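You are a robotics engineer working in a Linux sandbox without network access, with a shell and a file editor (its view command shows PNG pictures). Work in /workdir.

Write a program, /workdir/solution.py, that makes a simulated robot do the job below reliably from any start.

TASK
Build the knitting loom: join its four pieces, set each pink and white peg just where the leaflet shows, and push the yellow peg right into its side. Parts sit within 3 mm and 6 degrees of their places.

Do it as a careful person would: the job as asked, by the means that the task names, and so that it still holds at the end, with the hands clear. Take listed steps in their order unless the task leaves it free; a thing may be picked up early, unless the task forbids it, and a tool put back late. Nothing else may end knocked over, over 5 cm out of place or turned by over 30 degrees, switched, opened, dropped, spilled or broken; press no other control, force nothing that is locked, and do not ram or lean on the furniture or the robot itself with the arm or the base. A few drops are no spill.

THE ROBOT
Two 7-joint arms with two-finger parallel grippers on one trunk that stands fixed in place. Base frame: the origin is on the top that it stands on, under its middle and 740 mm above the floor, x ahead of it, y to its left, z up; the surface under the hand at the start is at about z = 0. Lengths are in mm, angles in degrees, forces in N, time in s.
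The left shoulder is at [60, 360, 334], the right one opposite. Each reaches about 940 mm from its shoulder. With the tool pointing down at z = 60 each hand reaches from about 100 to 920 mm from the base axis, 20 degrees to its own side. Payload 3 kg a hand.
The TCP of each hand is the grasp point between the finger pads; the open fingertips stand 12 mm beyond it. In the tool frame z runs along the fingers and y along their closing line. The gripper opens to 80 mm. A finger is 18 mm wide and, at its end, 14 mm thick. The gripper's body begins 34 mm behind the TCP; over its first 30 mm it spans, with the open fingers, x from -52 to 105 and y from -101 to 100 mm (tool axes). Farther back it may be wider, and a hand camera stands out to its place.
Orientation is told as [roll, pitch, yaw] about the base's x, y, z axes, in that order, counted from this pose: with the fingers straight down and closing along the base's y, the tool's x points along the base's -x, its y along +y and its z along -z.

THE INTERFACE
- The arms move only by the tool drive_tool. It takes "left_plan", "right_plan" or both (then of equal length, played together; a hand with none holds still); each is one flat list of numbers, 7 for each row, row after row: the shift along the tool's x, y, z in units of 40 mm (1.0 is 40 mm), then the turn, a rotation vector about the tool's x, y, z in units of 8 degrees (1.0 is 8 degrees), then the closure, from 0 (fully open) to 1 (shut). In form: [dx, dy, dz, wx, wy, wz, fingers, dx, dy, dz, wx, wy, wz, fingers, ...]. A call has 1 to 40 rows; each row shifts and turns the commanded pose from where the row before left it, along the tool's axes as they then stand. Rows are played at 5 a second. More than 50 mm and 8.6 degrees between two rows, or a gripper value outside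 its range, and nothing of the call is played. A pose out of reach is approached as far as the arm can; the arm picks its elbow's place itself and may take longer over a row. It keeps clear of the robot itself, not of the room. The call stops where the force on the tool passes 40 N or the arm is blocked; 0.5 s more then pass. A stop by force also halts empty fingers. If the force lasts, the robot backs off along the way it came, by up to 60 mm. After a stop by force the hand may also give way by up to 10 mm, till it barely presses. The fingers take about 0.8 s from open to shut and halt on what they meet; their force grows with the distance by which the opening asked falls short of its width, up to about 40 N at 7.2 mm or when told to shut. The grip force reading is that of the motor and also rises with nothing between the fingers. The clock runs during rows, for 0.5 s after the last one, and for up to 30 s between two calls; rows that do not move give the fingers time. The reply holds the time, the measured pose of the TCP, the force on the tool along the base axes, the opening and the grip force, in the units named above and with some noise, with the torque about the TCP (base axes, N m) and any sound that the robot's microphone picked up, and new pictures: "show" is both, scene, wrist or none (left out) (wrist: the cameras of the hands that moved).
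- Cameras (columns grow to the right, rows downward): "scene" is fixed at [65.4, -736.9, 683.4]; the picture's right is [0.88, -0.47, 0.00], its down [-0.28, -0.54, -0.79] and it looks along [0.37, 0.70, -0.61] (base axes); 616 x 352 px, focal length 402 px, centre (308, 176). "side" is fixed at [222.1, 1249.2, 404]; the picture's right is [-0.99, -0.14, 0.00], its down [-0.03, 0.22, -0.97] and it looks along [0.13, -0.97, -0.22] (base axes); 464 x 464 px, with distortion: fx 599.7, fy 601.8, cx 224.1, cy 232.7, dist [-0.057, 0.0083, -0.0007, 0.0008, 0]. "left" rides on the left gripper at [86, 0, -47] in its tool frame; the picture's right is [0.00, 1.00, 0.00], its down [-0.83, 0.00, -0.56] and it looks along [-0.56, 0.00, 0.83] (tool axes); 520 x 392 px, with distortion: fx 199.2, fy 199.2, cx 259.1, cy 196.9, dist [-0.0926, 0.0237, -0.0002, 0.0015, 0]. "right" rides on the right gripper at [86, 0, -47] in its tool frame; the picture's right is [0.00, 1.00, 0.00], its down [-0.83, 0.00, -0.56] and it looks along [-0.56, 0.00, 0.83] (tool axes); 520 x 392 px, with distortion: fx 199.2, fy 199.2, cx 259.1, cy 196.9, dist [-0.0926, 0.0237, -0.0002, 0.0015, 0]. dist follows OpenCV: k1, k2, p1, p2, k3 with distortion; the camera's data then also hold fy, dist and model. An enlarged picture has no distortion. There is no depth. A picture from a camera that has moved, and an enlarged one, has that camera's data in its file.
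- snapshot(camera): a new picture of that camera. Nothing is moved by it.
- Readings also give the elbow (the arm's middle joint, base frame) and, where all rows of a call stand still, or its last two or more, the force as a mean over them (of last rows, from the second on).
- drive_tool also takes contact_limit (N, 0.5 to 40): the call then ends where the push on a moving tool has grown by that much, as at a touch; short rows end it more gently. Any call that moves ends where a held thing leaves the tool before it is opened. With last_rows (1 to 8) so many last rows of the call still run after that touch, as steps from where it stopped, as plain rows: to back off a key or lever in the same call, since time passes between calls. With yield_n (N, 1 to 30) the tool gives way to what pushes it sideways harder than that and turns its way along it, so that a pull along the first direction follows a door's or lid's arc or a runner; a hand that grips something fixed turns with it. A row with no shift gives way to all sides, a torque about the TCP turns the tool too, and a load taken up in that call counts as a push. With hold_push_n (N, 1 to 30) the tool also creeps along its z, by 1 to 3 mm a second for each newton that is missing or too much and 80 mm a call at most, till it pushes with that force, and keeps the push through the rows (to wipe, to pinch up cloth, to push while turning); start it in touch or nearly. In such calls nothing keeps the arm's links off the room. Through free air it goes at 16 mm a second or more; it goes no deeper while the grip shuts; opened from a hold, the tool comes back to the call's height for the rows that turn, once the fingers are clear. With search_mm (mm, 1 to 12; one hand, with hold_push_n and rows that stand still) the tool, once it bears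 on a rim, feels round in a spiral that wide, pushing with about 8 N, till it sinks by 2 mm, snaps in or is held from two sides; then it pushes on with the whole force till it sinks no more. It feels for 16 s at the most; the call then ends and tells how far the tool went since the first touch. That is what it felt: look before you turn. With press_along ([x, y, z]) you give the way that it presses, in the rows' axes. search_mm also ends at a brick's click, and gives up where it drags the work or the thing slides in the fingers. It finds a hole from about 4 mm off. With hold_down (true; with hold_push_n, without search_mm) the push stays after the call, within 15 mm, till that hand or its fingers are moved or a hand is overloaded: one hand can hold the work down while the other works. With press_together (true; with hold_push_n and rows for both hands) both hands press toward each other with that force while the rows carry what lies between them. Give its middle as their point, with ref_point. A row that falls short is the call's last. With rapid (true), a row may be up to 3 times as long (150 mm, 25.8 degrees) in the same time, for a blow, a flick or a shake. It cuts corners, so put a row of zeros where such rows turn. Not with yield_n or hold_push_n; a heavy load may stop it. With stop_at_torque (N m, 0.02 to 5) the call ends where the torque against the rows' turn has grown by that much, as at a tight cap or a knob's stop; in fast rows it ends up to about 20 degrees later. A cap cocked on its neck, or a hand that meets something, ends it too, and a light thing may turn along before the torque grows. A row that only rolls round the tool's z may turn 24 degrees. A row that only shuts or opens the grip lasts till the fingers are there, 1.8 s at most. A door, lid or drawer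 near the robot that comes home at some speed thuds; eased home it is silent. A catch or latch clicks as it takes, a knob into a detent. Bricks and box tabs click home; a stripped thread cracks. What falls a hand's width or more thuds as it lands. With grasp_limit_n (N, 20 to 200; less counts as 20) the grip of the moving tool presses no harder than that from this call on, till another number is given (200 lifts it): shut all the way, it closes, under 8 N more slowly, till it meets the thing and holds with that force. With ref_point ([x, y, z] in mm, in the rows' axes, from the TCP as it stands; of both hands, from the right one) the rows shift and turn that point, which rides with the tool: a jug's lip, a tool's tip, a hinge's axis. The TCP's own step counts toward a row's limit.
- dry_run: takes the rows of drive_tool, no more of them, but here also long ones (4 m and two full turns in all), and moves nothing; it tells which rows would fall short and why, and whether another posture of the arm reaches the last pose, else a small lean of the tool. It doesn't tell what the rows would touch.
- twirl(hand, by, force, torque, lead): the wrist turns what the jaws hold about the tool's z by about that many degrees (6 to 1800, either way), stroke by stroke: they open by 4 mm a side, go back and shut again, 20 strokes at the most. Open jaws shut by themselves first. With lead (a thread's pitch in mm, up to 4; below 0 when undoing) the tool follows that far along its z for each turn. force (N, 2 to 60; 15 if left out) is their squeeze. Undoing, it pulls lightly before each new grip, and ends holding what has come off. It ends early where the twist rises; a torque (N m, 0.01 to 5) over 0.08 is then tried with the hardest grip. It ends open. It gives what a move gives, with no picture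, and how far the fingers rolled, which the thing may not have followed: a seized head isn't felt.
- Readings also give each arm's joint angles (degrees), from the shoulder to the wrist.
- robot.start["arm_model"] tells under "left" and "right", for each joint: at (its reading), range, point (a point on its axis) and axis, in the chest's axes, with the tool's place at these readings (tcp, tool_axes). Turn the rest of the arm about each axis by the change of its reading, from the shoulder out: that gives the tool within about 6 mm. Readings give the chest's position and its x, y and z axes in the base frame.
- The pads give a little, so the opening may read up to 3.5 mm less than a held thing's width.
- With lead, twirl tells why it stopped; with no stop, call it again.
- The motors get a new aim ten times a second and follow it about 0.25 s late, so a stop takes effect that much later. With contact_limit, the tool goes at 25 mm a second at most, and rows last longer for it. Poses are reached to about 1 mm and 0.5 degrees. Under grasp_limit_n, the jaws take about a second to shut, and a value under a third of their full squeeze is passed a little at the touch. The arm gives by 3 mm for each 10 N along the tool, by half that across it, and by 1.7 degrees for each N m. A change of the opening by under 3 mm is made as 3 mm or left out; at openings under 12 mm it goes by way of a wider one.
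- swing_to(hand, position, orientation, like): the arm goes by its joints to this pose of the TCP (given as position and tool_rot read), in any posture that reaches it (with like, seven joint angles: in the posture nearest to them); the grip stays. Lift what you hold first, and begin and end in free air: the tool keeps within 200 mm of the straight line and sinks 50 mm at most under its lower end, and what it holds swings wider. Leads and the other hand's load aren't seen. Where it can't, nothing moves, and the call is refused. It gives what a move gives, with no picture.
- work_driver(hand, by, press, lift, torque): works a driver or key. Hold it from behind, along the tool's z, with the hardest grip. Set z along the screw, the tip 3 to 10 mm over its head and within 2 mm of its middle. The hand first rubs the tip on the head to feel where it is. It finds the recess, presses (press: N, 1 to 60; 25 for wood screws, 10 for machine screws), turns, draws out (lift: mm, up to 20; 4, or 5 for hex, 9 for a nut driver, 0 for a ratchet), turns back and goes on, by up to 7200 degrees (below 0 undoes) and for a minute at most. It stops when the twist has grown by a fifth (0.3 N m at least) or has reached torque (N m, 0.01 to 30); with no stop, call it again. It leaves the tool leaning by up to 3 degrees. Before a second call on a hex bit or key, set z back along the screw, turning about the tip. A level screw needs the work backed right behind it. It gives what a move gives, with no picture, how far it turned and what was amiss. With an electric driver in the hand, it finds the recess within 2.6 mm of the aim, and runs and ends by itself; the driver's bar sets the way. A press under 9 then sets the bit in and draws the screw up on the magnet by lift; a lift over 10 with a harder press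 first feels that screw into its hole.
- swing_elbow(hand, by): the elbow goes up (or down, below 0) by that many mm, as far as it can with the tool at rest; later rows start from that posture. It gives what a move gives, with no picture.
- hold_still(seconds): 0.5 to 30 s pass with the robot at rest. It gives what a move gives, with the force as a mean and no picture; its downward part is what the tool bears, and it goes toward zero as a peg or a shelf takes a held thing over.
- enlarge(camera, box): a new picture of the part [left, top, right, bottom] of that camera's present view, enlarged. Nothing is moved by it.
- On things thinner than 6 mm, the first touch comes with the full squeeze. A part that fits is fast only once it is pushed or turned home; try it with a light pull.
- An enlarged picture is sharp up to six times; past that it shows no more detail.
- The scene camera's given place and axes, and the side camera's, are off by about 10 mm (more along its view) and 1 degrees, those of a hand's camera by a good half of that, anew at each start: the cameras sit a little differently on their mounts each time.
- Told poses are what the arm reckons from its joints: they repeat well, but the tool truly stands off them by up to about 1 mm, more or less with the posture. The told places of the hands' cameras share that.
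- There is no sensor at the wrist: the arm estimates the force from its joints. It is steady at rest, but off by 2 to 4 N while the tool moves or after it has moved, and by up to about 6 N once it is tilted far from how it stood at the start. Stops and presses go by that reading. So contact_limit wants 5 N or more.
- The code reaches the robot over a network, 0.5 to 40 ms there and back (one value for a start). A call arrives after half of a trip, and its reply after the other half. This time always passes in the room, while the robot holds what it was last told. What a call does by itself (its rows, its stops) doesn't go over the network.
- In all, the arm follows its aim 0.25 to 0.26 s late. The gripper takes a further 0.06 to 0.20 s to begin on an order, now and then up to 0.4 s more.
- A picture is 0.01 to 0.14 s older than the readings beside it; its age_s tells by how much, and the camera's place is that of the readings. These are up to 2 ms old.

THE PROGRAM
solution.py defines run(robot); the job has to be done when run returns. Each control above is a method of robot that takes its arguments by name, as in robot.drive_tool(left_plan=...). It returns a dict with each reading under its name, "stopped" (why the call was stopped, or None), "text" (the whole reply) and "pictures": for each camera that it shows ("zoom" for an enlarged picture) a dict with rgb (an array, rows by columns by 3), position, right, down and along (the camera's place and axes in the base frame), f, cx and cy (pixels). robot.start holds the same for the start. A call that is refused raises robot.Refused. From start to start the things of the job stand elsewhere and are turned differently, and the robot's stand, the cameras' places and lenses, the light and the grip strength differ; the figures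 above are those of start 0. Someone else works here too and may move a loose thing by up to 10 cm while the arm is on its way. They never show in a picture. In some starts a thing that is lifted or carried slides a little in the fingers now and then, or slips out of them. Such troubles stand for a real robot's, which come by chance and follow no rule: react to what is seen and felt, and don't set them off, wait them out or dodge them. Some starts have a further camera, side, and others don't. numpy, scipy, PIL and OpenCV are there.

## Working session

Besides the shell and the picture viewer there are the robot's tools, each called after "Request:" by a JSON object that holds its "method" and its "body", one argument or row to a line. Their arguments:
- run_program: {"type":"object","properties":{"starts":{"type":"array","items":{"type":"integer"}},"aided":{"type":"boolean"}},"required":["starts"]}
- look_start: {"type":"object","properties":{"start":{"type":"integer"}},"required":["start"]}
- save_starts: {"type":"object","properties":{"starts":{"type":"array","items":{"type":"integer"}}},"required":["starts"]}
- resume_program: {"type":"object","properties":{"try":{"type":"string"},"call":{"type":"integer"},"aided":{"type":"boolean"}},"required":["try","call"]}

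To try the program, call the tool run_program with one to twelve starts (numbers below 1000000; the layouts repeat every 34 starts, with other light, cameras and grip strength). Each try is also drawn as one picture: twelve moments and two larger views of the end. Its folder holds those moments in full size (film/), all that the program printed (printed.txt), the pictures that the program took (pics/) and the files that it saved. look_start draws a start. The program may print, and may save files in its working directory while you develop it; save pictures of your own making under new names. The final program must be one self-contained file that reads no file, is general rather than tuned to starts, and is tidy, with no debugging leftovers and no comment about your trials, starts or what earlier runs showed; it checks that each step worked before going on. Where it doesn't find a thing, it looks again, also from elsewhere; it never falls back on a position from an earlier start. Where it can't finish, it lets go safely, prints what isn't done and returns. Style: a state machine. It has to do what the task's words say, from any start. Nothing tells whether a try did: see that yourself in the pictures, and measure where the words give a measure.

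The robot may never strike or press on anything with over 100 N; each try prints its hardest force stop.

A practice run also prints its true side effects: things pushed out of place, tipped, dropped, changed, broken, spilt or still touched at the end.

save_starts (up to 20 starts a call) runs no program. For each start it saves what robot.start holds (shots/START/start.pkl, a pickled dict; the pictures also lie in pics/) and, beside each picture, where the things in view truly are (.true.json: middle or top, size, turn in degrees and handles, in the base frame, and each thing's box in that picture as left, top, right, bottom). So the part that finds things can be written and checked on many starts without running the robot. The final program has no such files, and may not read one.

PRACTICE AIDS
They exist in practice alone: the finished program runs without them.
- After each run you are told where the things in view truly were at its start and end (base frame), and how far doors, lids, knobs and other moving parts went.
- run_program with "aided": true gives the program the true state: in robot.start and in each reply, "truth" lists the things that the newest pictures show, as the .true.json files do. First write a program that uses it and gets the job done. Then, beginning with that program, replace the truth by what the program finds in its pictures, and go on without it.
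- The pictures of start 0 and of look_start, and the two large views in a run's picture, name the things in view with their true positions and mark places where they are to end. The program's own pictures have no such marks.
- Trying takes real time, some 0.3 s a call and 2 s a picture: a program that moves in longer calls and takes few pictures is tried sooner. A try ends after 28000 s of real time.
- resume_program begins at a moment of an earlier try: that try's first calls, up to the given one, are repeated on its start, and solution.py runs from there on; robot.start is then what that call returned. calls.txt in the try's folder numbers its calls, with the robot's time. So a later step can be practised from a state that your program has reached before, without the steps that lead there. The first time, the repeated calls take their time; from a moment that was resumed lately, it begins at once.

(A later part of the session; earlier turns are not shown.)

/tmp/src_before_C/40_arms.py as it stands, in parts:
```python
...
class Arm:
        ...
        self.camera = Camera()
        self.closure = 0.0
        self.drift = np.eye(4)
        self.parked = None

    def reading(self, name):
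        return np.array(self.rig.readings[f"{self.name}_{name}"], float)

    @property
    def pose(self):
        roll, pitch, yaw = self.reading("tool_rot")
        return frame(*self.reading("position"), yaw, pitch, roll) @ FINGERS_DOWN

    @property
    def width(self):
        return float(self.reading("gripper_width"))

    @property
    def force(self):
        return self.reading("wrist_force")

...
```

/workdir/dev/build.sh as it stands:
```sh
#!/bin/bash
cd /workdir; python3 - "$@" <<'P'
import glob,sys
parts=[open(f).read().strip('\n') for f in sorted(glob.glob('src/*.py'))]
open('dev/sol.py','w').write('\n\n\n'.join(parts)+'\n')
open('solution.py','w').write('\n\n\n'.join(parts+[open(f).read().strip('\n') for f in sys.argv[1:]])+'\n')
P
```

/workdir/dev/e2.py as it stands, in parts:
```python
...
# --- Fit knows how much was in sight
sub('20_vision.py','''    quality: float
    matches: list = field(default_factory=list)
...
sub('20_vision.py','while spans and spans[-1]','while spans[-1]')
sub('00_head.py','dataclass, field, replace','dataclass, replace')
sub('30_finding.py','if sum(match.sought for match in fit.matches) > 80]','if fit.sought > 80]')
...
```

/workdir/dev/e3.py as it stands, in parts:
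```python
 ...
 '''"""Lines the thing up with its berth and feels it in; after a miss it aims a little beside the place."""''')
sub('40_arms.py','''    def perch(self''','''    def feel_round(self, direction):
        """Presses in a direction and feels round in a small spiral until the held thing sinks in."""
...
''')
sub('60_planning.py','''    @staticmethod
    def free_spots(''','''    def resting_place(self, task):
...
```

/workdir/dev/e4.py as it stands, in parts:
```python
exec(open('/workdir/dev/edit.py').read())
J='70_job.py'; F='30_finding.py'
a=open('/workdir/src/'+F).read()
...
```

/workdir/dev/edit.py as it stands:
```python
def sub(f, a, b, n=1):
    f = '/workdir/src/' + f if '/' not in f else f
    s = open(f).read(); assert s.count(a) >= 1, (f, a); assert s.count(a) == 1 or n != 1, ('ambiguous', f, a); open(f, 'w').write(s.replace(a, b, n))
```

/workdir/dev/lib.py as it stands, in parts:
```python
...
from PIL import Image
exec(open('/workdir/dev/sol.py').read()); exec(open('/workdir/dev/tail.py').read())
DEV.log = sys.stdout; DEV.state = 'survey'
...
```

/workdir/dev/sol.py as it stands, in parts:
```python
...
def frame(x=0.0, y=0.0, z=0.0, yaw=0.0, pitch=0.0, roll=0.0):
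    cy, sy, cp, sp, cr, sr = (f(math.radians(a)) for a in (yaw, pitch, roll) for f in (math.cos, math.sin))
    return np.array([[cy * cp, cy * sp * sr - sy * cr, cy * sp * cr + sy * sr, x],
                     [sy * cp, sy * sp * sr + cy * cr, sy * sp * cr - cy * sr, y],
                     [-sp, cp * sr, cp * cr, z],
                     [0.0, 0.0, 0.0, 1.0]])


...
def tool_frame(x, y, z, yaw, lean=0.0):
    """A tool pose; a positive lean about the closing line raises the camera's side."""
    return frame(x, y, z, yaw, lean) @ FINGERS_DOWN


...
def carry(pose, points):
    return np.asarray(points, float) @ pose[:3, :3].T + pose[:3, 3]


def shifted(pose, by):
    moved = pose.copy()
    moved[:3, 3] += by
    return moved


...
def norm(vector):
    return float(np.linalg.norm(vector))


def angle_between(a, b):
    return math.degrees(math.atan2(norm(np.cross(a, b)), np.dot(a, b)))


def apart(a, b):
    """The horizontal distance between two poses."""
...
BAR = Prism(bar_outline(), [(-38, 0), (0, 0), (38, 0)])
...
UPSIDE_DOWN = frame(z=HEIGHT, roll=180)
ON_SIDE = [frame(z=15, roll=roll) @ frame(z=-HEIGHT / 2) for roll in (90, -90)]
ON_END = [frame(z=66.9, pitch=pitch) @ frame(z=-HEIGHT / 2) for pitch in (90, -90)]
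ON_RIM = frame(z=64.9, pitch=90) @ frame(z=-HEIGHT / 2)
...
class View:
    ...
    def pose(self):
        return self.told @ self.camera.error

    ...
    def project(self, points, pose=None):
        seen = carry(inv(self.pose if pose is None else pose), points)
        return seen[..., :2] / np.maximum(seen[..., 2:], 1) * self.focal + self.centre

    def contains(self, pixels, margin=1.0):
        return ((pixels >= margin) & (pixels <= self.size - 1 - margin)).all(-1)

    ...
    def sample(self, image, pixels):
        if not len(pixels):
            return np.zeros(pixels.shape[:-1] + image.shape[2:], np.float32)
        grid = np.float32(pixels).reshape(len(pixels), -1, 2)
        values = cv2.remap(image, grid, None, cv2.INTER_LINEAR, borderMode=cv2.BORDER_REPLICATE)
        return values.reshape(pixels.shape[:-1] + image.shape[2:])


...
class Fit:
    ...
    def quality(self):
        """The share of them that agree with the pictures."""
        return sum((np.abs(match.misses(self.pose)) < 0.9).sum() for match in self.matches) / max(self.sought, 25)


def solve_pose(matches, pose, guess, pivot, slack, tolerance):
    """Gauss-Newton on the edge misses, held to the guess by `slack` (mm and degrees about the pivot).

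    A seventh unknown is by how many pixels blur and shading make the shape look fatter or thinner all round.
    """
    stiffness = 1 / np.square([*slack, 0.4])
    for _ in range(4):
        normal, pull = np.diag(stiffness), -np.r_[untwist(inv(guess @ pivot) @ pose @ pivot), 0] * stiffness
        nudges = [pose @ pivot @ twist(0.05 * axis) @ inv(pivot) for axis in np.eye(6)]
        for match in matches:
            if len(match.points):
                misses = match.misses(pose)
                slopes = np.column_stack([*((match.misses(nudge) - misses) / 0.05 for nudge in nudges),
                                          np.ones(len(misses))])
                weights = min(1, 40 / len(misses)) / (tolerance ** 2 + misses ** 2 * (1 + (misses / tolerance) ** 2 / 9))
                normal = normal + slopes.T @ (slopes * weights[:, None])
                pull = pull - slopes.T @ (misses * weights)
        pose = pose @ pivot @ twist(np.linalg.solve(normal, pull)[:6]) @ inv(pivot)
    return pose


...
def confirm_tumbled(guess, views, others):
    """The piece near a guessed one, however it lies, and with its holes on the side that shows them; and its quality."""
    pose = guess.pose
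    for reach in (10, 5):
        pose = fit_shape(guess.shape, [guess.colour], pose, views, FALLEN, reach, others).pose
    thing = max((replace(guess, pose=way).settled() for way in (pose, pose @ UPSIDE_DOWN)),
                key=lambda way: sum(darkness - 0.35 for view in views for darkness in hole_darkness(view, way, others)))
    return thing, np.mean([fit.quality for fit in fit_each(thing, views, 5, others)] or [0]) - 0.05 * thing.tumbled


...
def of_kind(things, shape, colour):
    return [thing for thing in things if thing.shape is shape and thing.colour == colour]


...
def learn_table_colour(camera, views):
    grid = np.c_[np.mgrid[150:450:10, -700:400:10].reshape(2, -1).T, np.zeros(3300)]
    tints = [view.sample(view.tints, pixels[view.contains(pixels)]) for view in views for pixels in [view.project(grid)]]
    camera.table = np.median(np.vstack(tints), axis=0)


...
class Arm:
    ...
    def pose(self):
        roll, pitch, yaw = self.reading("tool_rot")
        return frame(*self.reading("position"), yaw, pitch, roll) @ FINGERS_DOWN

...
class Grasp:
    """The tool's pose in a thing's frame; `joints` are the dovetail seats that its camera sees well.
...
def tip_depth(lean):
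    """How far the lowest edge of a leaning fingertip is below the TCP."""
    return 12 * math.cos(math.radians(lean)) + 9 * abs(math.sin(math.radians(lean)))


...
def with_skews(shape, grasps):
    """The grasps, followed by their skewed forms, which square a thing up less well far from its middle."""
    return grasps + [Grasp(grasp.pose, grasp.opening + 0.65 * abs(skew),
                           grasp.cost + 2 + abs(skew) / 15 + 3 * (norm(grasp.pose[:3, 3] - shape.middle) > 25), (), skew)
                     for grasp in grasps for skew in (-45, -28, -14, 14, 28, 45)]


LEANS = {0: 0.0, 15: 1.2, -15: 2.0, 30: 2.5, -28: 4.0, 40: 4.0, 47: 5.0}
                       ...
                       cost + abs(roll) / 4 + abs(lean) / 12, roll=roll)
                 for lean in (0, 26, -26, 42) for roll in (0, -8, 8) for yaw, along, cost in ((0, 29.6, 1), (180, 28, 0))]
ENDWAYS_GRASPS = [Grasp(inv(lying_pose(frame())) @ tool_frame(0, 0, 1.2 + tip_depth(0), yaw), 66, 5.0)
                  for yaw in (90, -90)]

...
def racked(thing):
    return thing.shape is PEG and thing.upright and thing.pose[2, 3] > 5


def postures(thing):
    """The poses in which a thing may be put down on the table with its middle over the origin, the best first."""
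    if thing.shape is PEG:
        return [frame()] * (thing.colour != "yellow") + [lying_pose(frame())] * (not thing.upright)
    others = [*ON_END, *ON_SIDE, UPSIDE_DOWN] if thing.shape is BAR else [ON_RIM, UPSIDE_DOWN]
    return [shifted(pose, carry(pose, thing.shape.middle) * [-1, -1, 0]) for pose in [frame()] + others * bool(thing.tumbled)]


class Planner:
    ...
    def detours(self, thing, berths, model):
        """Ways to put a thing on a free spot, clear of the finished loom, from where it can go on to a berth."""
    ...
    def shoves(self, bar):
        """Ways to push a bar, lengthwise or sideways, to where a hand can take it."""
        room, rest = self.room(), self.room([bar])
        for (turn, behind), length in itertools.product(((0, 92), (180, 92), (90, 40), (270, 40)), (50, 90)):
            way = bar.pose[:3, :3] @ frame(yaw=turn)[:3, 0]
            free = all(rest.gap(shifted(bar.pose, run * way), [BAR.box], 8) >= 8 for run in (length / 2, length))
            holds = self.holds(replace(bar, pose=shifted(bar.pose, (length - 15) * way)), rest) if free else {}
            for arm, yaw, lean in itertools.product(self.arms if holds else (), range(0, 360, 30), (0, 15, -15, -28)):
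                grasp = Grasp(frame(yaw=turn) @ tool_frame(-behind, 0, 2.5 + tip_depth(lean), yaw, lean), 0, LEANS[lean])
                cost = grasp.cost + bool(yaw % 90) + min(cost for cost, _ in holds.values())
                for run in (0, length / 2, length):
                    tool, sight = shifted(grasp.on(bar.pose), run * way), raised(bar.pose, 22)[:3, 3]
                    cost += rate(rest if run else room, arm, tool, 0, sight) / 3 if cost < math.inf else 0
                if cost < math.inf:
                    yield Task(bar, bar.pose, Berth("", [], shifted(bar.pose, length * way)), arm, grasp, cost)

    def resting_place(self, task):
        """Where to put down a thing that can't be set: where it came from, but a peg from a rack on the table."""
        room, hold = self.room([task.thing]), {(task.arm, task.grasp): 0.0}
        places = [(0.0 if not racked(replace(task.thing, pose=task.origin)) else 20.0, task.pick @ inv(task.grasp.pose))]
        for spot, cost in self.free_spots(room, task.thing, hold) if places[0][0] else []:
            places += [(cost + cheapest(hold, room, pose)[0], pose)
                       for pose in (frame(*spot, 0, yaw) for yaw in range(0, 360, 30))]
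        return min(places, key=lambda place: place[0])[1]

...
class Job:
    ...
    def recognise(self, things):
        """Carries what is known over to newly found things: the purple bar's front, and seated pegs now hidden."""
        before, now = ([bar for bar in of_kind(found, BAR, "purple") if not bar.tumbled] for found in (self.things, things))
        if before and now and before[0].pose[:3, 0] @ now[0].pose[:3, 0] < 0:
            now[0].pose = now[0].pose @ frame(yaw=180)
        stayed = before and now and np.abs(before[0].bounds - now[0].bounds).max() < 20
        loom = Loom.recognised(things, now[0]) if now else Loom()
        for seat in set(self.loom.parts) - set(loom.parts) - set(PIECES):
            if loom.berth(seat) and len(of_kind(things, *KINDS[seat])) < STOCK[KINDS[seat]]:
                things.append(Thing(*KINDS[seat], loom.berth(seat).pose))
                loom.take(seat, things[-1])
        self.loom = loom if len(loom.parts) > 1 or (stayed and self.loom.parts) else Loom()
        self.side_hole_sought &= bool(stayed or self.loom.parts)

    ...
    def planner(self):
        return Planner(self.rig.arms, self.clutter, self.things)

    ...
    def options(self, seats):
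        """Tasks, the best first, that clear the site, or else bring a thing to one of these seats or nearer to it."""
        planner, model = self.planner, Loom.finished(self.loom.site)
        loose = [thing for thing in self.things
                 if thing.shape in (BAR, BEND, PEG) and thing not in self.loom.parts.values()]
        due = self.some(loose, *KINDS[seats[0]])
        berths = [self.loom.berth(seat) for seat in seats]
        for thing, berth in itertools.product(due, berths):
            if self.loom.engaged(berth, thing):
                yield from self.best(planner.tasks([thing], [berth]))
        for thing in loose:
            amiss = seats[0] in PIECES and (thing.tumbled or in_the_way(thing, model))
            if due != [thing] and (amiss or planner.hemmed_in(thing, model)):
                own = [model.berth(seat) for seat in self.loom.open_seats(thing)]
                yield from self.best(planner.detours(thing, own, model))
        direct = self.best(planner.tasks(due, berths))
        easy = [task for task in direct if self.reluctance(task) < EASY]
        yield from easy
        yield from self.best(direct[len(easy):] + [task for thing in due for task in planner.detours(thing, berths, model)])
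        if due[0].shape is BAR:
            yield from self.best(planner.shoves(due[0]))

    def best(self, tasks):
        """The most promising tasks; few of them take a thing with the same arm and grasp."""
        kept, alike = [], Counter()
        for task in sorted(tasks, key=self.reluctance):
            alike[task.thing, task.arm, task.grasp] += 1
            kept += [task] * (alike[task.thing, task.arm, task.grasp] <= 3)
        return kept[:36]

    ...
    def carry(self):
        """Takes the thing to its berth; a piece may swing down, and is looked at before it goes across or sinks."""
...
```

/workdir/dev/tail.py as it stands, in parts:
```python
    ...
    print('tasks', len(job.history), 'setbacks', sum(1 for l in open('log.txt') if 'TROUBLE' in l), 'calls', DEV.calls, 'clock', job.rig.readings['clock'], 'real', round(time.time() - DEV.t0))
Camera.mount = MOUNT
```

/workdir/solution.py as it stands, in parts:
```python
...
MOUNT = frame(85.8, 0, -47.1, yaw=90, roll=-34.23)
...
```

```bash
cd /workdir && cat dev/edit.py && python3 - <<'E'
exec(open('dev/edit.py').read())
sub('00_head.py', '''def angle_between(a, b):
    return math.degrees(math.atan2(norm(np.cross(a, b)), np.dot(a, b)))


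''', '')
sub('20_vision.py', '''                weights = min(1, 40 / len(misses)) / (tolerance ** 2 + misses ** 2 * (1 + (misses / tolerance) ** 2 / 9))
''', '''                spread = tolerance ** 2 + misses ** 2 * (1 + (misses / tolerance) ** 2 / 9)
                weights = min(1, 40 / len(misses)) / spread
''')
sub('30_finding.py', '''    """The piece near a guessed one, however it lies, and with its holes on the side that shows them; and its quality."""''',
'''    """The piece near a guessed one, however it lies, with its holes on the side that shows them; and its quality."""''')
sub('30_finding.py', '''    tints = [view.sample(view.tints, pixels[view.contains(pixels)]) for view in views for pixels in [view.project(grid)]]
''', '''    tints = [view.sample(view.tints, view.project(grid[view.contains(view.project(grid))])) for view in views]
''')
sub('60_planning.py', '''                           grasp.cost + 2 + abs(skew) / 15 + 3 * (norm(grasp.pose[:3, 3] - shape.middle) > 25), (), skew)
''', '''                           grasp.cost + 2 + abs(skew) / 15 + 3 * (norm(grasp.pose[:3, 3] - shape.middle) > 25),
                           skew=skew)
''')
sub('60_planning.py', '''                 for lean in (0, 26, -26, 42) for roll in (0, -8, 8) for yaw, along, cost in ((0, 29.6, 1), (180, 28, 0))]
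''', '''                 for lean in (0, 26, -26, 42) for roll in (0, -8, 8)
                 for yaw, along, cost in ((0, 29.6, 1), (180, 28, 0))]
''')
sub('60_planning.py', '''    others = [*ON_END, *ON_SIDE, UPSIDE_DOWN] if thing.shape is BAR else [ON_RIM, UPSIDE_DOWN]
    return [shifted(pose, carry(pose, thing.shape.middle) * [-1, -1, 0]) for pose in [frame()] + others * bool(thing.tumbled)]
''', '''    others = [*ON_END, *ON_SIDE, UPSIDE_DOWN] if thing.shape is BAR else [ON_RIM, UPSIDE_DOWN]
    poses = [frame(), *others] if thing.tumbled else [frame()]
    return [shifted(pose, carry(pose, thing.shape.middle) * [-1, -1, 0]) for pose in poses]
''')
sub('60_planning.py', '''                grasp = Grasp(frame(yaw=turn) @ tool_frame(-behind, 0, 2.5 + tip_depth(lean), yaw, lean), 0, LEANS[lean])
''', '''                beside = frame(yaw=turn) @ tool_frame(-behind, 0, 2.5 + tip_depth(lean), yaw, lean)
                grasp = Grasp(beside, 0, LEANS[lean])
''')
sub('60_planning.py', '''        places = [(0.0 if not racked(replace(task.thing, pose=task.origin)) else 20.0, task.pick @ inv(task.grasp.pose))]
''', '''        places = [(20.0 * racked(replace(task.thing, pose=task.origin)), task.pick @ inv(task.grasp.pose))]
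''')
sub('70_job.py', '''        before, now = ([bar for bar in of_kind(found, BAR, "purple") if not bar.tumbled] for found in (self.things, things))
''', '''        before, now = ([bar for bar in of_kind(found, BAR, "purple") if not bar.tumbled]
                       for found in (self.things, things))
''')
sub('70_job.py', '''        yield from self.best(direct[len(easy):] + [task for thing in due for task in planner.detours(thing, berths, model)])
''', '''        detours = [task for thing in due for task in planner.detours(thing, berths, model)]
        yield from self.best(direct[len(easy):] + detours)
''')
E
bash dev/build.sh dev/tail.py; awk 'length>120 {print FILENAME": "FNR": "length}' src/*.py
python3 - <<'E'
import ast,re,collections
src=open('/workdir/dev/sol.py').read()
t=ast.parse(src)
names=set()
for n in ast.walk(t):
    if isinstance(n,(ast.FunctionDef,ast.ClassDef)): names.add(n.name)
    if isinstance(n,ast.Assign):
        for x in n.targets:
            for y in ast.walk(x):
                if isinstance(y,ast.Name): names.add(y.id)
                if isinstance(y,ast.Attribute): names.add(y.attr)
for n in sorted(names):
    if len(re.findall(r'\b'+n+r'\b',src))<2: print('once',n)
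E
grep -n "\.force" src/*.py; head -30 dev/ksim.py
```

```text
def sub(f, a, b, n=1):
    f = '/workdir/src/' + f if '/' not in f else f
    s = open(f).read(); assert s.count(a) >= 1, (f, a); assert s.count(a) == 1 or n != 1, ('ambiguous', f, a); open(f, 'w').write(s.replace(a, b, n))
once aim
once check
once choose
once fetch
once find_side_hole
once force
once inspect
once park
once plan_site
once recover
once release
once survey
"""kinematic job simulator: ksim.py first last [shuffle]  (seed 0 = layouts as they are)"""
exec(open('/workdir/dev/c2.py').read().split("if __name__")[0])
import copy
def can_do(self, task):
    arm, held = task.arm, inv(task.grasp.pose)
    there = self.planner.room().route(arm, arm.pose, task.over_pick, task.grasp.opening)
    return bool(there and self.planner.room([task.thing]).route(arm, task.pick, task.over_berth(held), task.grasp.opening, (task.thing.shape, held)))
Job.can_do = can_do
def wild(job, rng):
    T = job.things; racks = of_kind(T, RACK, 'wood'); cr = of_kind(T, CRADLE, 'wood')[0]
    groups = [[r] + [p for p in T if racked(p) and r.shape.covers(carry(inv(r.pose), p.place[None]))[0]] for r in racks]
    groups += [[t] for t in T if t.shape in (BAR, BEND)] + [[cr] + of_kind(T, PEG, 'yellow')]
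    groups += [[t] for t in sorted(T, key=lambda t: not t.upright) if t.shape is PEG and t.colour != 'yellow' and not racked(t)]
    P = np.array([t.place[:2] for t in T]); lo, hi = P.min(0), P.max(0)
    fixed = np.vstack([job.clutter.balls[:, :2], [[0, 0], [40, 0]]]); tree = cKDTree(fixed); placed = []
    for g in groups:
        lying = g[0].shape is PEG and not g[0].upright
        for k in range(3000):
            m = frame(*rng.uniform(lo, hi), 0, rng.uniform(0, 360)) @ frame(*-g[0].place[:2])
            pts = carry(m, g[0].balls()[:, :3])[:, :2]
            d = cKDTree(np.vstack(placed)).query(pts)[0].min() if placed else 999
            if (d > (10 if lying else 36) and (not lying or d < 16 or k % 30 == 0) and tree.query(pts)[0].min() > 36 and pts[:, 0].min() > 45
                and min(np.linalg.norm(pts - a.base[:2], axis=1).min() for a in job.rig.arms) > 115 and np.linalg.norm(pts, axis=1).min() > 90): break
        else: return False
        for t in g: t.pose = m @ t.pose
        placed.append(pts)
    return True
def leaflet(job):
    b=job.clutter.balls; y0=np.mean([r.place[1] for r in of_kind(job.things,RACK,'wood')])
    lf=b[(np.abs(b[:,1]-y0)<260)&(b[:,0]>400)]; return np.array([lf[:,0].min(),(lf[:,1].min()+lf[:,1].max())/2])
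```

```bash
cd /workdir && python3 - <<'E'
exec(open('dev/edit.py').read())
sub('40_arms.py', '''    @property
    def force(self):
        return self.reading("wrist_force")

''', '')
sub('/workdir/dev/tail.py', "Camera.mount = MOUNT", "Camera.mount = MOUNT\nArm.force = property(lambda self: self.reading('wrist_force'))")
E
bash dev/build.sh dev/tail.py; python3 -c "
import importlib.util,sys
s=importlib.util.spec_from_file_location('s','/workdir/solution.py'); m=importlib.util.module_from_spec(s); sys.modules['s']=m; s.loader.exec_module(m); print('ok')"; rm -rf __pycache__; df -h /workdir | tail -1
```

```text
ok
/dev/vda        252G  7.9G   74G  10% /
```

Request:
{"method": "run_program", "body": {
  "starts": [156,160,163,138,135,141,166,168]
}}

```text
start 156: the program ran to its end; ended at 780 s after 575 calls; force stops 0; side effects: none; picture: runs/057_start156/film.png
truly, at the start (base frame, mm): knitting loom bar middle [386.0, -310.0, 11.0], turned -61.0 degrees; knitting loom bar middle [249.0, -455.0, 11.0], turned 22.0 degrees; knitting loom bend middle [177.0, -169.0, 11.0], turned 91.0 degrees; knitting loom bend middle [381.0, -483.0, 11.0], turned -6.0 degrees; loom peg middle [180.0, 12.0, 26.0], turned -85.0 degrees; loom peg middle [222.0, -57.0, 26.0], turned 24.0 degrees; loom peg middle [192.0, 64.0, 26.0], turned 115.0 degrees; loom peg middle [373.0, -161.0, 26.0], turned -105.0 degrees; loom peg middle [369.0, 7.0, 36.0], turned -92.0 degrees; loom peg middle [426.0, -148.0, 26.0], turned -88.0 degrees; loom peg middle [552.0, -70.0, 26.0], turned -51.0 degrees; loom peg middle [121.0, -601.0, 26.0], turned -108.0 degrees; loom peg middle [177.0, -659.0, 26.0], turned -127.0 degrees; loom peg middle [313.0, -608.0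, 36.0], turned -90.0 degrees; loom peg middle [313.0, -652.0, 36.0], turned -90.0 degrees; loom peg middle [357.0, -608.0, 36.0], turned -90.0 degrees
truly, at the end (base frame, mm): knitting loom bar middle [381.0, 174.0, 11.0], turned -59.0 degrees; knitting loom bar middle [467.0, 224.0, 11.0], turned 121.0 degrees; knitting loom bend middle [470.0, 121.0, 11.0], turned -60.0 degrees; knitting loom bend middle [378.0, 276.0, 11.0], turned 121.0 degrees; loom peg middle [467.0, 224.0, 34.0], turned -5.0 degrees; loom peg middle [460.0, 100.0, 34.0], turned 41.0 degrees; loom peg middle [503.0, 156.0, 34.0], turned 157.0 degrees; loom peg middle [362.0, 206.0, 34.0], turned -75.0 degrees; loom peg middle [355.0, 278.0, 34.0], turned -70.0 degrees; loom peg middle [424.0, 288.0, 34.0], turned -59.0 degrees; loom peg middle [400.0, 141.0, 34.0], turned 67.0 degrees; loom peg middle [388.0, 298.0, 34.0], turned -35.0 degrees; loom peg middle [493.0, 119.0, 34.0], turned -4.0 degrees; loom peg middle [486.0, 192.0, 34.0], turned 31.0 degrees; loom peg middle [423.0, 110.0, 34.0], turned 47.0 degrees; loom peg middle [345.0, 241.0, 34.0], turned 12.0 degrees
The loom is built.
tasks 20 setbacks 0 calls 575 clock 780.1 real 1089

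start 160: the program ran to its end; ended at 916 s after 663 calls; force stops 0; side effects: none; picture: runs/057_start160/film.png
truly, at the start (base frame, mm): knitting loom bar middle [409.0, 32.0, 11.0], turned 167.0 degrees; knitting loom bar middle [381.0, 181.0, 11.0], turned -12.0 degrees; knitting loom bend middle [204.0, 127.0, 11.0], turned -78.0 degrees; knitting loom bend middle [181.0, -5.0, 11.0], turned -174.0 degrees; loom peg middle [259.0, 416.0, 26.0], turned -149.0 degrees; loom peg middle [330.0, 328.0, 36.0], turned -94.0 degrees; loom peg middle [377.0, 369.0, 36.0], turned -94.0 degrees; loom peg middle [374.0, 325.0, 36.0], turned -94.0 degrees; loom peg middle [421.0, 366.0, 36.0], turned -94.0 degrees; loom peg middle [418.0, 322.0, 36.0], turned -94.0 degrees; loom peg middle [465.0, 363.0, 36.0], turned -94.0 degrees; loom peg middle [97.0, -161.0, 26.0], turned 172.0 degrees; loom peg middle [187.0, -203.0, 26.0], turned -86.0 degrees; loom peg middle [308.0, -120.0, 36.0], turned -79.0 degrees; loom peg middle [286.0, -260.0, 26.0], turned -77.0 degrees; loom peg middle [351.0, -112.0, 36.0], turned -79.0 degrees
truly, at the end (base frame, mm): knitting loom bar middle [495.0, -298.0, 11.0], turned -179.0 degrees; knitting loom bar middle [496.0, -397.0, 11.0], turned -179.0 degrees; knitting loom bend middle [585.0, -346.0, 11.0], turned 1.0 degrees; knitting loom bend middle [406.0, -348.0, 11.0], turned -180.0 degrees; loom peg middle [599.0, -327.0, 34.0], turned 140.0 degrees; loom peg middle [496.0, -397.0, 34.0], turned -62.0 degrees; loom peg middle [420.0, -394.0, 34.0], turned -148.0 degrees; loom peg middle [533.0, -297.0, 34.0], turned 88.0 degrees; loom peg middle [457.0, -298.0, 34.0], turned -168.0 degrees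; loom peg middle [392.0, -329.0, 34.0], turned -135.0 degrees; loom peg middle [573.0, -392.0, 34.0], turned 80.0 degrees; loom peg middle [572.0, -300.0, 34.0], turned -146.0 degrees; loom peg middle [392.0, -367.0, 34.0], turned -22.0 degrees; loom peg middle [599.0, -365.0, 34.0], turned -78.0 degrees; loom peg middle [419.0, -302.0, 34.0], turned -107.0 degrees; loom peg middle [495.0, -298.0, 34.0], turned -89.0 degrees
call 67 CARRY: the right hand did not arrive: stopped in row 4 (right hand): the held thing left the tool; the commanded pose is now the measured one
The loom is built.
tasks 22 setbacks 1 calls 663 clock 916.1 real 1156

start 163: the program ran to its end; ended at 927 s after 695 calls; force stops 0; side effects: none; picture: runs/057_start163/film.png
truly, at the start (base frame, mm): knitting loom bar middle [267.0, -272.0, 11.0], turned 149.0 degrees; knitting loom bar middle [421.0, -222.0, 11.0], turned -2.0 degrees; knitting loom bend middle [208.0, -164.0, 11.0], turned 95.0 degrees; knitting loom bend middle [315.0, -430.0, 11.0], turned 103.0 degrees; loom peg middle [209.0, 124.0, 26.0], turned 174.0 degrees; loom peg middle [211.0, -38.0, 36.0], turned -89.0 degrees; loom peg middle [254.0, 7.0, 36.0], turned -89.0 degrees; loom peg middle [255.0, -37.0, 36.0], turned -89.0 degrees; loom peg middle [298.0, 8.0, 36.0], turned -89.0 degrees; loom peg middle [299.0, -36.0, 36.0], turned -89.0 degrees; loom peg middle [342.0, 9.0, 36.0], turned -89.0 degrees; loom peg middle [269.0, -588.0, 26.0], turned -155.0 degrees; loom peg middle [153.0, -633.0, 26.0], turned -112.0 degrees; loom peg middle [420.0, -567.0, 36.0], turned -101.0 degrees; loom peg middle [412.0, -610.0, 36.0], turned -101.0 degrees; loom peg middle [463.0, -575.0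, 36.0], turned -101.0 degrees
truly, at the end (base frame, mm): knitting loom bar middle [384.0, 173.0, 11.0], turned -59.0 degrees; knitting loom bar middle [469.0, 223.0, 11.0], turned 121.0 degrees; knitting loom bend middle [473.0, 121.0, 11.0], turned -60.0 degrees; knitting loom bend middle [380.0, 275.0, 11.0], turned 121.0 degrees; loom peg middle [357.0, 277.0, 34.0], turned 105.0 degrees; loom peg middle [469.0, 223.0, 34.0], turned -100.0 degrees; loom peg middle [364.0, 205.0, 34.0], turned -104.0 degrees; loom peg middle [506.0, 156.0, 34.0], turned -147.0 degrees; loom peg middle [463.0, 100.0, 34.0], turned -66.0 degrees; loom peg middle [403.0, 140.0, 34.0], turned -40.0 degrees; loom peg middle [426.0, 287.0, 34.0], turned -51.0 degrees; loom peg middle [426.0, 109.0, 34.0], turned -23.0 degrees; loom peg middle [389.0, 297.0, 34.0], turned -68.0 degrees; loom peg middle [450.0, 256.0, 34.0], turned -44.0 degrees; loom peg middle [496.0, 119.0, 34.0], turned -15.0 degrees; loom peg middle [347.0, 240.0, 34.0], turned -42.0 degrees
call 66 CARRY: the left hand did not arrive: stopped in row 4 (left hand): the held thing left the tool; the commanded pose is now the measured one
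call 128 FETCH: the purple bar is not where it was
The loom is built.
tasks 22 setbacks 2 calls 695 clock 926.6 real 1226

start 138: the program ran to its end; ended at 776 s after 597 calls; force stops 0; side effects: none; picture: runs/057_start138/film.png
truly, at the start (base frame, mm): knitting loom bar middle [307.0, -190.0, 11.0], turned -15.0 degrees; knitting loom bar middle [334.0, -62.0, 11.0], turned 67.0 degrees; knitting loom bend middle [141.0, -31.0, 11.0], turned -78.0 degrees; knitting loom bend middle [102.0, -533.0, 11.0], turned -1.0 degrees; loom peg middle [185.0, 168.0, 26.0], turned 170.0 degrees; loom peg middle [269.0, 68.0, 36.0], turned -90.0 degrees; loom peg middle [313.0, 112.0, 36.0], turned -90.0 degrees; loom peg middle [313.0, 68.0, 36.0], turned -90.0 degrees; loom peg middle [357.0, 112.0, 36.0], turned -90.0 degrees; loom peg middle [357.0, 68.0, 36.0], turned -90.0 degrees; loom peg middle [401.0, 112.0, 36.0], turned -90.0 degrees; loom peg middle [274.0, -557.0, 36.0], turned -90.0 degrees; loom peg middle [274.0, -601.0, 36.0], turned -90.0 degrees; loom peg middle [318.0, -557.0, 36.0], turned -90.0 degrees; loom peg middle [318.0, -601.0, 36.0], turned -90.0 degrees; loom peg middle [362.0, -557.0, 36.0], turned -90.0 degrees
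truly, at the end (base frame, mm): knitting loom bar middle [340.0, -129.0, 11.0], turned 120.0 degrees; knitting loom bar middle [253.0, -178.0, 11.0], turned 120.0 degrees; knitting loom bend middle [341.0, -231.0, 11.0], turned -61.0 degrees; knitting loom bend middle [251.0, -75.0, 11.0], turned 119.0 degrees; loom peg middle [295.0, -242.0, 34.0], turned 153.0 degrees; loom peg middle [262.0, -54.0, 34.0], turned -133.0 degrees; loom peg middle [359.0, -162.0, 34.0], turned -136.0 degrees; loom peg middle [253.0, -177.0, 34.0], turned -146.0 degrees; loom peg middle [365.0, -233.0, 34.0], turned -117.0 degrees; loom peg middle [218.0, -109.0, 34.0], turned -117.0 degrees; loom peg middle [321.0, -96.0, 34.0], turned -132.0 degrees; loom peg middle [331.0, -252.0, 34.0], turned -20.0 degrees; loom peg middle [272.0, -210.0, 34.0], turned 12.0 degrees; loom peg middle [234.0, -145.0, 34.0], turned -15.0 degrees; loom peg middle [228.0, -73.0, 34.0], turned -5.0 degrees; loom peg middle [375.0, -197.0, 34.0], turned 63.0 degrees
The loom is built.
tasks 21 setbacks 0 calls 597 clock 775.7 real 1088

start 135: the program ran to its end; ended at 1340 s after 959 calls; force stops 0; side effects: none; picture: runs/057_start135/film.png
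truly, at the start (base frame, mm): knitting loom bar middle [291.0, -103.0, 11.0], turned 81.0 degrees; knitting loom bar middle [152.0, 66.0, 11.0], turned 75.0 degrees; knitting loom bend middle [290.0, 431.0, 11.0], turned -94.0 degrees; knitting loom bend middle [106.0, -148.0, 11.0], turned 61.0 degrees; loom peg middle [262.0, 274.0, 6.0], turned 78.0 degrees; loom peg middle [203.0, 233.0, 26.0], turned 172.0 degrees; loom peg middle [347.0, 243.0, 36.0], turned -106.0 degrees; loom peg middle [335.0, 201.0, 36.0], turned -106.0 degrees; loom peg middle [389.0, 231.0, 36.0], turned -106.0 degrees; loom peg middle [377.0, 189.0, 36.0], turned -106.0 degrees; loom peg middle [491.0, 326.0, 26.0], turned 147.0 degrees; loom peg middle [279.0, -281.0, 36.0], turned -89.0 degrees; loom peg middle [225.0, -385.0, 26.0], turned 12.0 degrees; loom peg middle [323.0, -280.0, 36.0], turned -89.0 degrees; loom peg middle [202.0, -429.0, 26.0], turned -99.0 degrees; loom peg middle [367.0, -279.0, 36.0], turned -89.0 degrees
truly, at the end (base frame, mm): knitting loom bar middle [494.0, -444.0, 11.0], turned -92.0 degrees; knitting loom bar middle [594.0, -448.0, 11.0], turned 88.0 degrees; knitting loom bend middle [547.0, -356.0, 11.0], turned 88.0 degrees; knitting loom bend middle [540.0, -536.0, 11.0], turned -93.0 degrees; loom peg middle [594.0, -448.0, 34.0], turned 17.0 degrees; loom peg middle [521.0, -549.0, 34.0], turned -172.0 degrees; loom peg middle [587.0, -525.0, 34.0], turned 166.0 degrees; loom peg middle [592.0, -371.0, 34.0], turned 167.0 degrees; loom peg middle [528.0, -342.0, 34.0], turned 167.0 degrees; loom peg middle [493.0, -482.0, 34.0], turned 175.0 degrees; loom peg middle [495.0, -406.0, 34.0], turned -24.0 degrees; loom peg middle [593.0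, -486.0, 34.0], turned 98.0 degrees; loom peg middle [495.0, -520.0, 34.0], turned -38.0 degrees; loom peg middle [595.0, -411.0, 34.0], turned -44.0 degrees; loom peg middle [566.0, -343.0, 34.0], turned -134.0 degrees; loom peg middle [494.0, -444.0, 34.0], turned -31.0 degrees
call 62 FETCH: the right hand did not arrive: stopped in row 4 (right hand): the force on the tool changed by as much as was asked; the commanded pose now lies on the row's line, as far along as the tool got
call 128 CARRY: the right hand did not arrive: stopped in row 4 (right hand): the held thing left the tool; the commanded pose is now the measured one
call 268 CARRY: the left hand did not arrive: stopped in row 4 (left hand): the held thing left the tool; the commanded pose is now the measured one
call 333 CARRY: the teal bend is not seen in the hand
The loom is built.
tasks 31 setbacks 4 calls 959 clock 1339.7 real 1789

start 141: the program ran to its end; ended at 742 s after 566 calls; force stops 0; side effects: none; picture: runs/057_start141/film.png
truly, at the start (base frame, mm): knitting loom bar middle [205.0, -181.0, 11.0], turned -138.0 degrees; knitting loom bar middle [374.0, -77.0, 11.0], turned 8.0 degrees; knitting loom bend middle [293.0, 59.0, 11.0], turned 96.0 degrees; knitting loom bend middle [359.0, -193.0, 11.0], turned 66.0 degrees; loom peg middle [146.0, 243.0, 26.0], turned -16.0 degrees; loom peg middle [281.0, 180.0, 36.0], turned -98.0 degrees; loom peg middle [331.0, 217.0, 36.0], turned -98.0 degrees; loom peg middle [325.0, 174.0, 36.0], turned -98.0 degrees; loom peg middle [374.0, 211.0, 36.0], turned -98.0 degrees; loom peg middle [368.0, 167.0, 36.0], turned -98.0 degrees; loom peg middle [418.0, 205.0, 36.0], turned -98.0 degrees; loom peg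 middle [216.0, -366.0, 26.0], turned -121.0 degrees; loom peg middle [281.0, -490.0, 26.0], turned 9.0 degrees; loom peg middle [331.0, -420.0, 36.0], turned -88.0 degrees; loom peg middle [332.0, -464.0, 36.0], turned -88.0 degrees; loom peg middle [375.0, -419.0, 36.0], turned -88.0 degrees
truly, at the end (base frame, mm): knitting loom bar middle [509.0, -544.0, 11.0], turned -104.0 degrees; knitting loom bar middle [605.0, -569.0, 11.0], turned 75.0 degrees; knitting loom bend middle [535.0, -643.0, 11.0], turned -105.0 degrees; knitting loom bend middle [580.0, -469.0, 11.0], turned 75.0 degrees; loom peg middle [605.0, -569.0, 34.0], turned -162.0 degrees; loom peg middle [519.0, -507.0, 34.0], turned 151.0 degrees; loom peg middle [582.0, -642.0, 34.0], turned 139.0 degrees; loom peg middle [621.0, -494.0, 34.0], turned 148.0 degrees; loom peg middle [500.0, -580.0, 34.0], turned 130.0 degrees; loom peg middle [512.0, -651.0, 34.0], turned 169.0 degrees; loom peg middle [565.0, -451.0, 34.0], turned 177.0 degrees; loom peg middle [602.0, -461.0, 34.0], turned -155.0 degrees; loom peg middle [596.0, -606.0, 34.0], turned -3.0 degrees; loom peg middle [493.0, -618.0, 34.0], turned -142.0 degrees; loom peg middle [509.0, -544.0, 34.0], turned 9.0 degrees; loom peg middle [550.0, -661.0, 34.0], turned -94.0 degrees
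The loom is built.
tasks 20 setbacks 0 calls 566 clock 742.0 real 968

start 166: the program ran to its end; ended at 901 s after 704 calls; force stops 0; side effects: none; picture: runs/057_start166/film.png
truly, at the start (base frame, mm): knitting loom bar middle [340.0, -221.0, 11.0], turned -66.0 degrees; knitting loom bar middle [403.0, -69.0, 11.0], turned -52.0 degrees; knitting loom bend middle [221.0, -146.0, 11.0], turned -149.0 degrees; knitting loom bend middle [283.0, -412.0, 11.0], turned 2.0 degrees; loom peg middle [143.0, 133.0, 26.0], turned 112.0 degrees; loom peg middle [191.0, 67.0, 36.0], turned -101.0 degrees; loom peg middle [242.0, 102.0, 36.0], turned -101.0 degrees; loom peg middle [234.0, 59.0, 36.0], turned -101.0 degrees; loom peg middle [285.0, 94.0, 36.0], turned -101.0 degrees; loom peg middle [420.0, 65.0, 26.0], turned -150.0 degrees; loom peg middle [329.0, 86.0, 36.0], turned -101.0 degrees; loom peg middle [356.0, -441.0, 6.0], turned -172.0 degrees; loom peg middle [192.0, -632.0, 26.0], turned -35.0 degrees; loom peg middle [422.0, -493.0, 36.0], turned -94.0 degrees; loom peg middle [419.0, -537.0, 36.0], turned -94.0 degrees; loom peg middle [466.0, -496.0, 36.0], turned -94.0 degrees
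truly, at the end (base frame, mm): knitting loom bar middle [336.0, -117.0, 11.0], turned 134.0 degrees; knitting loom bar middle [264.0, -187.0, 11.0], turned -46.0 degrees; knitting loom bend middle [363.0, -216.0, 11.0], turned -46.0 degrees; knitting loom bend middle [237.0, -88.0, 11.0], turned 134.0 degrees; loom peg middle [264.0, -186.0, 34.0], turned 112.0 degrees; loom peg middle [321.0, -239.0, 34.0], turned -92.0 degrees; loom peg middle [242.0, -65.0, 34.0], turned -117.0 degrees; loom peg middle [214.0, -129.0, 34.0], turned -151.0 degrees; loom peg middle [309.0, -90.0, 34.0], turned -128.0 degrees; loom peg middle [386.0, -212.0, 34.0], turned -169.0 degrees; loom peg middle [362.0, -144.0, 34.0], turned -122.0 degrees; loom peg middle [238.0, -159.0, 34.0], turned 161.0 degrees; loom peg middle [359.0, -239.0, 34.0], turned 51.0 degrees; loom peg middle [214.0, -91.0, 34.0], turned -75.0 degrees; loom peg middle [291.0, -214.0, 34.0], turned -102.0 degrees; loom peg middle [280.0, -65.0, 34.0], turned 54.0 degrees
call 141 FETCH: the teal bend is not where it was
The loom is built.
tasks 24 setbacks 1 calls 704 clock 900.6 real 1163

start 168: the program ran to its end; ended at 1028 s after 799 calls; force stops 0; side effects: none; picture: runs/057_start168/film.png
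truly, at the start (base frame, mm): knitting loom bar middle [286.0, -61.0, 11.0], turned -120.0 degrees; knitting loom bar middle [429.0, -40.0, 11.0], turned -128.0 degrees; knitting loom bend middle [134.0, 101.0, 11.0], turned -77.0 degrees; knitting loom bend middle [317.0, -242.0, 11.0], turned -54.0 degrees; loom peg middle [279.0, 314.0, 26.0], turned 41.0 degrees; loom peg middle [308.0, 163.0, 36.0], turned -93.0 degrees; loom peg middle [354.0, 204.0, 36.0], turned -93.0 degrees; loom peg middle [352.0, 161.0, 36.0], turned -93.0 degrees; loom peg middle [398.0, 202.0, 36.0], turned -93.0 degrees; loom peg middle [385.0, 133.0, 26.0], turned -13.0 degrees; loom peg middle [403.0, 317.0, 26.0], turned -165.0 degrees; loom peg middle [215.0, -332.0, 26.0], turned 131.0 degrees; loom peg middle [281.0, -465.0, 26.0], turned 124.0 degrees; loom peg middle [313.0, -358.0, 36.0], turned -90.0 degrees; loom peg middle [313.0, -402.0, 36.0], turned -90.0 degrees; loom peg middle [357.0, -358.0, 36.0], turned -90.0 degrees
truly, at the end (base frame, mm): knitting loom bar middle [357.0, -51.0, 11.0], turned 120.0 degrees; knitting loom bar middle [270.0, -100.0, 11.0], turned -60.0 degrees; knitting loom bend middle [269.0, 3.0, 11.0], turned 120.0 degrees; knitting loom bend middle [359.0, -153.0, 11.0], turned -60.0 degrees; loom peg middle [312.0, -164.0, 34.0], turned 97.0 degrees; loom peg middle [338.0, -18.0, 34.0], turned -111.0 degrees; loom peg middle [278.0, 24.0, 34.0], turned -130.0 degrees; loom peg middle [376.0, -83.0, 34.0], turned -151.0 degrees; loom peg middle [382.0, -155.0, 34.0], turned -117.0 degrees; loom peg middle [270.0, -100.0, 34.0], turned -42.0 degrees; loom peg middle [235.0, -32.0, 34.0], turned -164.0 degrees; loom peg middle [392.0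, -118.0, 34.0], turned 176.0 degrees; loom peg middle [349.0, -174.0, 34.0], turned 172.0 degrees; loom peg middle [289.0, -133.0, 34.0], turned -45.0 degrees; loom peg middle [315.0, 14.0, 34.0], turned 24.0 degrees; loom peg middle [251.0, -67.0, 34.0], turned -79.0 degrees
call 146 CARRY: the left hand did not arrive: stopped in row 4 (left hand): the held thing left the tool; the commanded pose is now the measured one
call 707 SEAT: the white peg did not go home
The loom is built.
tasks 25 setbacks 2 calls 799 clock 1028.3 real 1368
```

```bash
cd /workdir; python3 dev/sum.py 057_start135; python3 dev/sum.py 057_start168; cat dev/y3.py | head -30
```

```text
== 057_start135

   found {'wood_f': 3, 'teal_f': 3, 'purple_f': 1, 'pink': 7, 'white': 7, 'yellow': 1} lying 1 seated 0 MB 380
   site [ 540. -450.] -90.0
  56 purple bar r c1.4 L-0/-0 
   !! FETCH call 57 TROUBLE the right hand did not arrive: stopped in row 4 (right hand): the force on the tool changed by as much as was asked; the commanded pose now lies on the row's line, as far along as the tool got
   found {'wood_f': 3, 'teal_f': 3, 'purple_f': 1, 'pink': 7, 'white': 7, 'yellow': 1} lying 1 seated 0 MB 439
   site [ 540. -450.] -90.0
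 119 purple bar r c2.2 L15/15 
   !! ! 128 drive_tool stopped in row 4 (right hand): the held thing left the tool; the commanded pose is now the  [
   !! CARRY call 127 TROUBLE the right hand did not arrive: stopped in row 4 (right hand): the held thing left the tool; the commanded pose is now the measured one
   found {'wood_f': 3, 'teal_f': 3, 'purple_f': 1, 'pink': 7, 'white': 7, 'yellow': 1} lying 1 seated 0 MB 442
   site [ 540. -450.] -90.0
 185 purple bar r c2.0 L15/15 
 207 teal bend>spot l c2.3 L15/15 
 229 right bend r c0.2 L-0/-0 e ok 0.78
 257 teal bend>spot l c3.7 L15/15 
   !! ! 268 drive_tool stopped in row 4 (left hand): the held thing left the tool; the commanded pose is now the   [
   !! CARRY call 267 TROUBLE the left hand did not arrive: stopped in row 4 (left hand): the held thing left the tool; the commanded pose is now the measured one
   found {'wood_f': 3, 'purple_f': 1, 'teal_f': 3, 'pink': 7, 'white': 7, 'yellow': 1} lying 1 seated 2 MB 442
 322 teal bend>spot l c18.0 L-41/-41 
   !! CARRY call 331 TROUBLE the teal bend is not seen in the hand
   found {'wood_f': 3, 'teal_f': 3, 'purple_f': 1, 'pink': 7, 'white': 7, 'yellow': 1} lying 1 seated 2 MB 443
 389 teal bend>spot l c6.9 L-49/40 
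 409 left bend r c0.2 L-0/-0 e ok 1.24
 438 teal bar>spot l c2.4 L-0/-0 
 459 teal bar r c0.2 L-0/-0 (gap 0.44)e ok 0.88
 493 pink peg 7 r c0.6 L0/-0 e ok 0.48
 516 pink peg 6 r c0.6 L-0/-0 e ok 0.4
 544 pink peg 2 r c0.5 L0/0 e ok 0.15
 569 pink peg 4 r c0.7 L0/0 e ok 0.59
 594 pink peg 3 r c2.2 L15/15 e ok 0.42
 625 pink peg 1 r c5.1 L30/30 e ok 0.72
 650 pink peg>spot r c7.0 L29/30 
 666 pink peg>spot l c1.9 L48/-40 
 684 pink peg 5 r c0.3 L-0/0 e ok 0.24
 710 white peg 7 r c0.3 L-0/0 e ok 1.02
 733 white peg 3 r c2.8 L16/15 e ok 0.29
 757 white peg 1 r c2.8 L15/15 e ok 0.8
 783 white peg 5 r c3.0 L15/15 e ok 0.52
 804 white peg>spot l c1.5 L0/-0 
 823 white peg 4 r c0.5 L-0/-0 e ok 0.77
 846 white peg>spot r c6.2 L47/47 
 862 white peg 2 r c0.5 L0/0 e ok 0.4
 885 white peg>spot r c6.2 L47/47 
 901 white peg 6 r c0.5 L0/-0 e ok 0.51
 924 yellow peg r c3.9 L-1/-0 e ok 1.47
INSPECT call 951 clock 1323.5 real 1775
PARK call 957 clock 1331.6 real 1783
== 057_start168

   found {'wood_f': 3, 'teal_f': 3, 'purple_f': 1, 'pink': 7, 'white': 7, 'yellow': 1} lying 0 seated 0 MB 382
   site [435. 540.] -75.0
  56 purple bar l c0.2 L-0/-0 
  80 left bend l c0.1 L-0/-0 e ok 0.64
 107 right bend l c3.6 L15/15 e ok 0.5
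 137 teal bar l c0.3 L-0/0 
   !! ! 146 drive_tool stopped in row 4 (left hand): the held thing left the tool; the commanded pose is now the   [
   !! CARRY call 145 TROUBLE the left hand did not arrive: stopped in row 4 (left hand): the held thing left the tool; the commanded pose is now the measured one
   found {'wood_f': 3, 'teal_f': 3, 'purple_f': 1, 'pink': 7, 'white': 7, 'yellow': 1} lying 0 seated 0 MB 441
   site [315. -75.] 120.0
 200 teal bar>spot r c1.0 L-0/-0 
 220 purple bar l c0.3 L-3/-0 
 245 left bend l c0.2 L-0/-0 e ok 1.65
 275 right bend l c0.2 L-0/0 e ok 1.87
 301 teal bar r c0.1 L-0/-1 (gap -1.05)e ok 0.69
 335 pink peg 4 r c0.5 L-0/0 e ok 0.76
 360 pink peg 3 r c0.6 L-0/0 e ok 0.26
 384 pink peg 7 r c0.6 L-1/-0 e ok 0.45
 405 pink peg 1 r c0.7 L0/-1 e ok 0.31
 426 pink peg 2 r c0.6 L-1/0 e ok 0.28
 452 pink peg 5 r c3.6 L-0/0 e ok 0.27
 481 pink peg 6 r c4.2 L30/30 e ok 0.89
 509 white peg 1 r c0.3 L1/-0 e ok 0.27
 531 white peg 5 l c1.7 L-0/0 e ok 0.51
 562 white peg 4 l c2.3 L-0/0 e ok 1.29
 588 white peg 7 l c3.8 L-15/-15 e ok 0.27
 614 white peg 3 r c3.2 L15/15 e ok 0.78
 640 white peg 6 r c6.0 L30/30 e
 665 white peg 6 r c0.7 L-0/-0  ok 1.2
 680 white peg 2 r c6.2 L29/30 e
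   !! SEAT call 700 TROUBLE the white peg did not go home
   found {'purple_f': 1, 'wood_f': 3, 'teal_f': 3, 'pink': 7, 'white': 7, 'yellow': 1} lying 0 seated 18 MB 443
 762 yellow peg l c3.5 L-0/-0 e ok 0.54
INSPECT call 786 clock 999.6 real 1349
PARK call 797 clock 1021.8 real 1364
"""crop around the yellow peg's shoulder in the inspect pictures, with the fitted depth"""
exec(open('/workdir/dev/lib.py').read())
out=[]
for run in sys.argv[1:]:
    f=sorted(glob.glob(f'/workdir/runs/{run}/st*_inspect.pkl'))
    if not f: continue
    j=load(f[-1]); c0=int(f[-1].split('/st')[-1][:4])
    fs=sorted(glob.glob(f'/workdir/runs/{run}/pics/*_zoom.png'), key=lambda f: int(os.path.basename(f).split('_')[0]))
    n=len([d for d in glob.glob(f'/workdir/runs/{run}/d*_inspect.jpg') if int(os.path.basename(d)[1:5])>c0])
    p=pic(fs[-n]); 
    arm=min(j.rig.arms,key=lambda a:0 if a.name==p.get('camera',p.get('of','')) else 1)
    best=None
    for arm in j.rig.arms:
        v=View(p,arm.camera,np.eye(4),26)
        import copy; k=load(f[-1])
        try: k.locate_loom(v)
        except Trouble: continue
        k.locate([k.loom.parts['purple bar']],v,2)
        fit=k.fit_resting(k.loom.parts[YELLOW],v,4,k.loom.berth(YELLOW))
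        if best is None or fit.quality>best[0].quality: best=fit,k,v
    fit,k,v=best; b=k.loom.berth(YELLOW).pose
    print(run,round(fit.quality,2),carry(inv(b),fit.pose[:3,3]),'eye',carry(inv(b),v.eye).round())
    u=v.project(carry(b,[0,0,20])); r=int(28*v.scale(b[:3,3]))
    im=cv2.getRectSubPix(np.ascontiguousarray(v.rgb[...,::-1]),(2*r,2*r),tuple(map(float,u))); im=cv2.resize(im,(300,300),interpolation=cv2.INTER_CUBIC)
    cv2.putText(im,run,(2,12),0,.45,(0,255,255)); out.append(im)
while len(out)%4: out.append(out[0]*0)
cv2.imwrite('/tmp/a.png',np.vstack([np.hstack(out[k:k+4]) for k in range(0,len(out),4)]))
```

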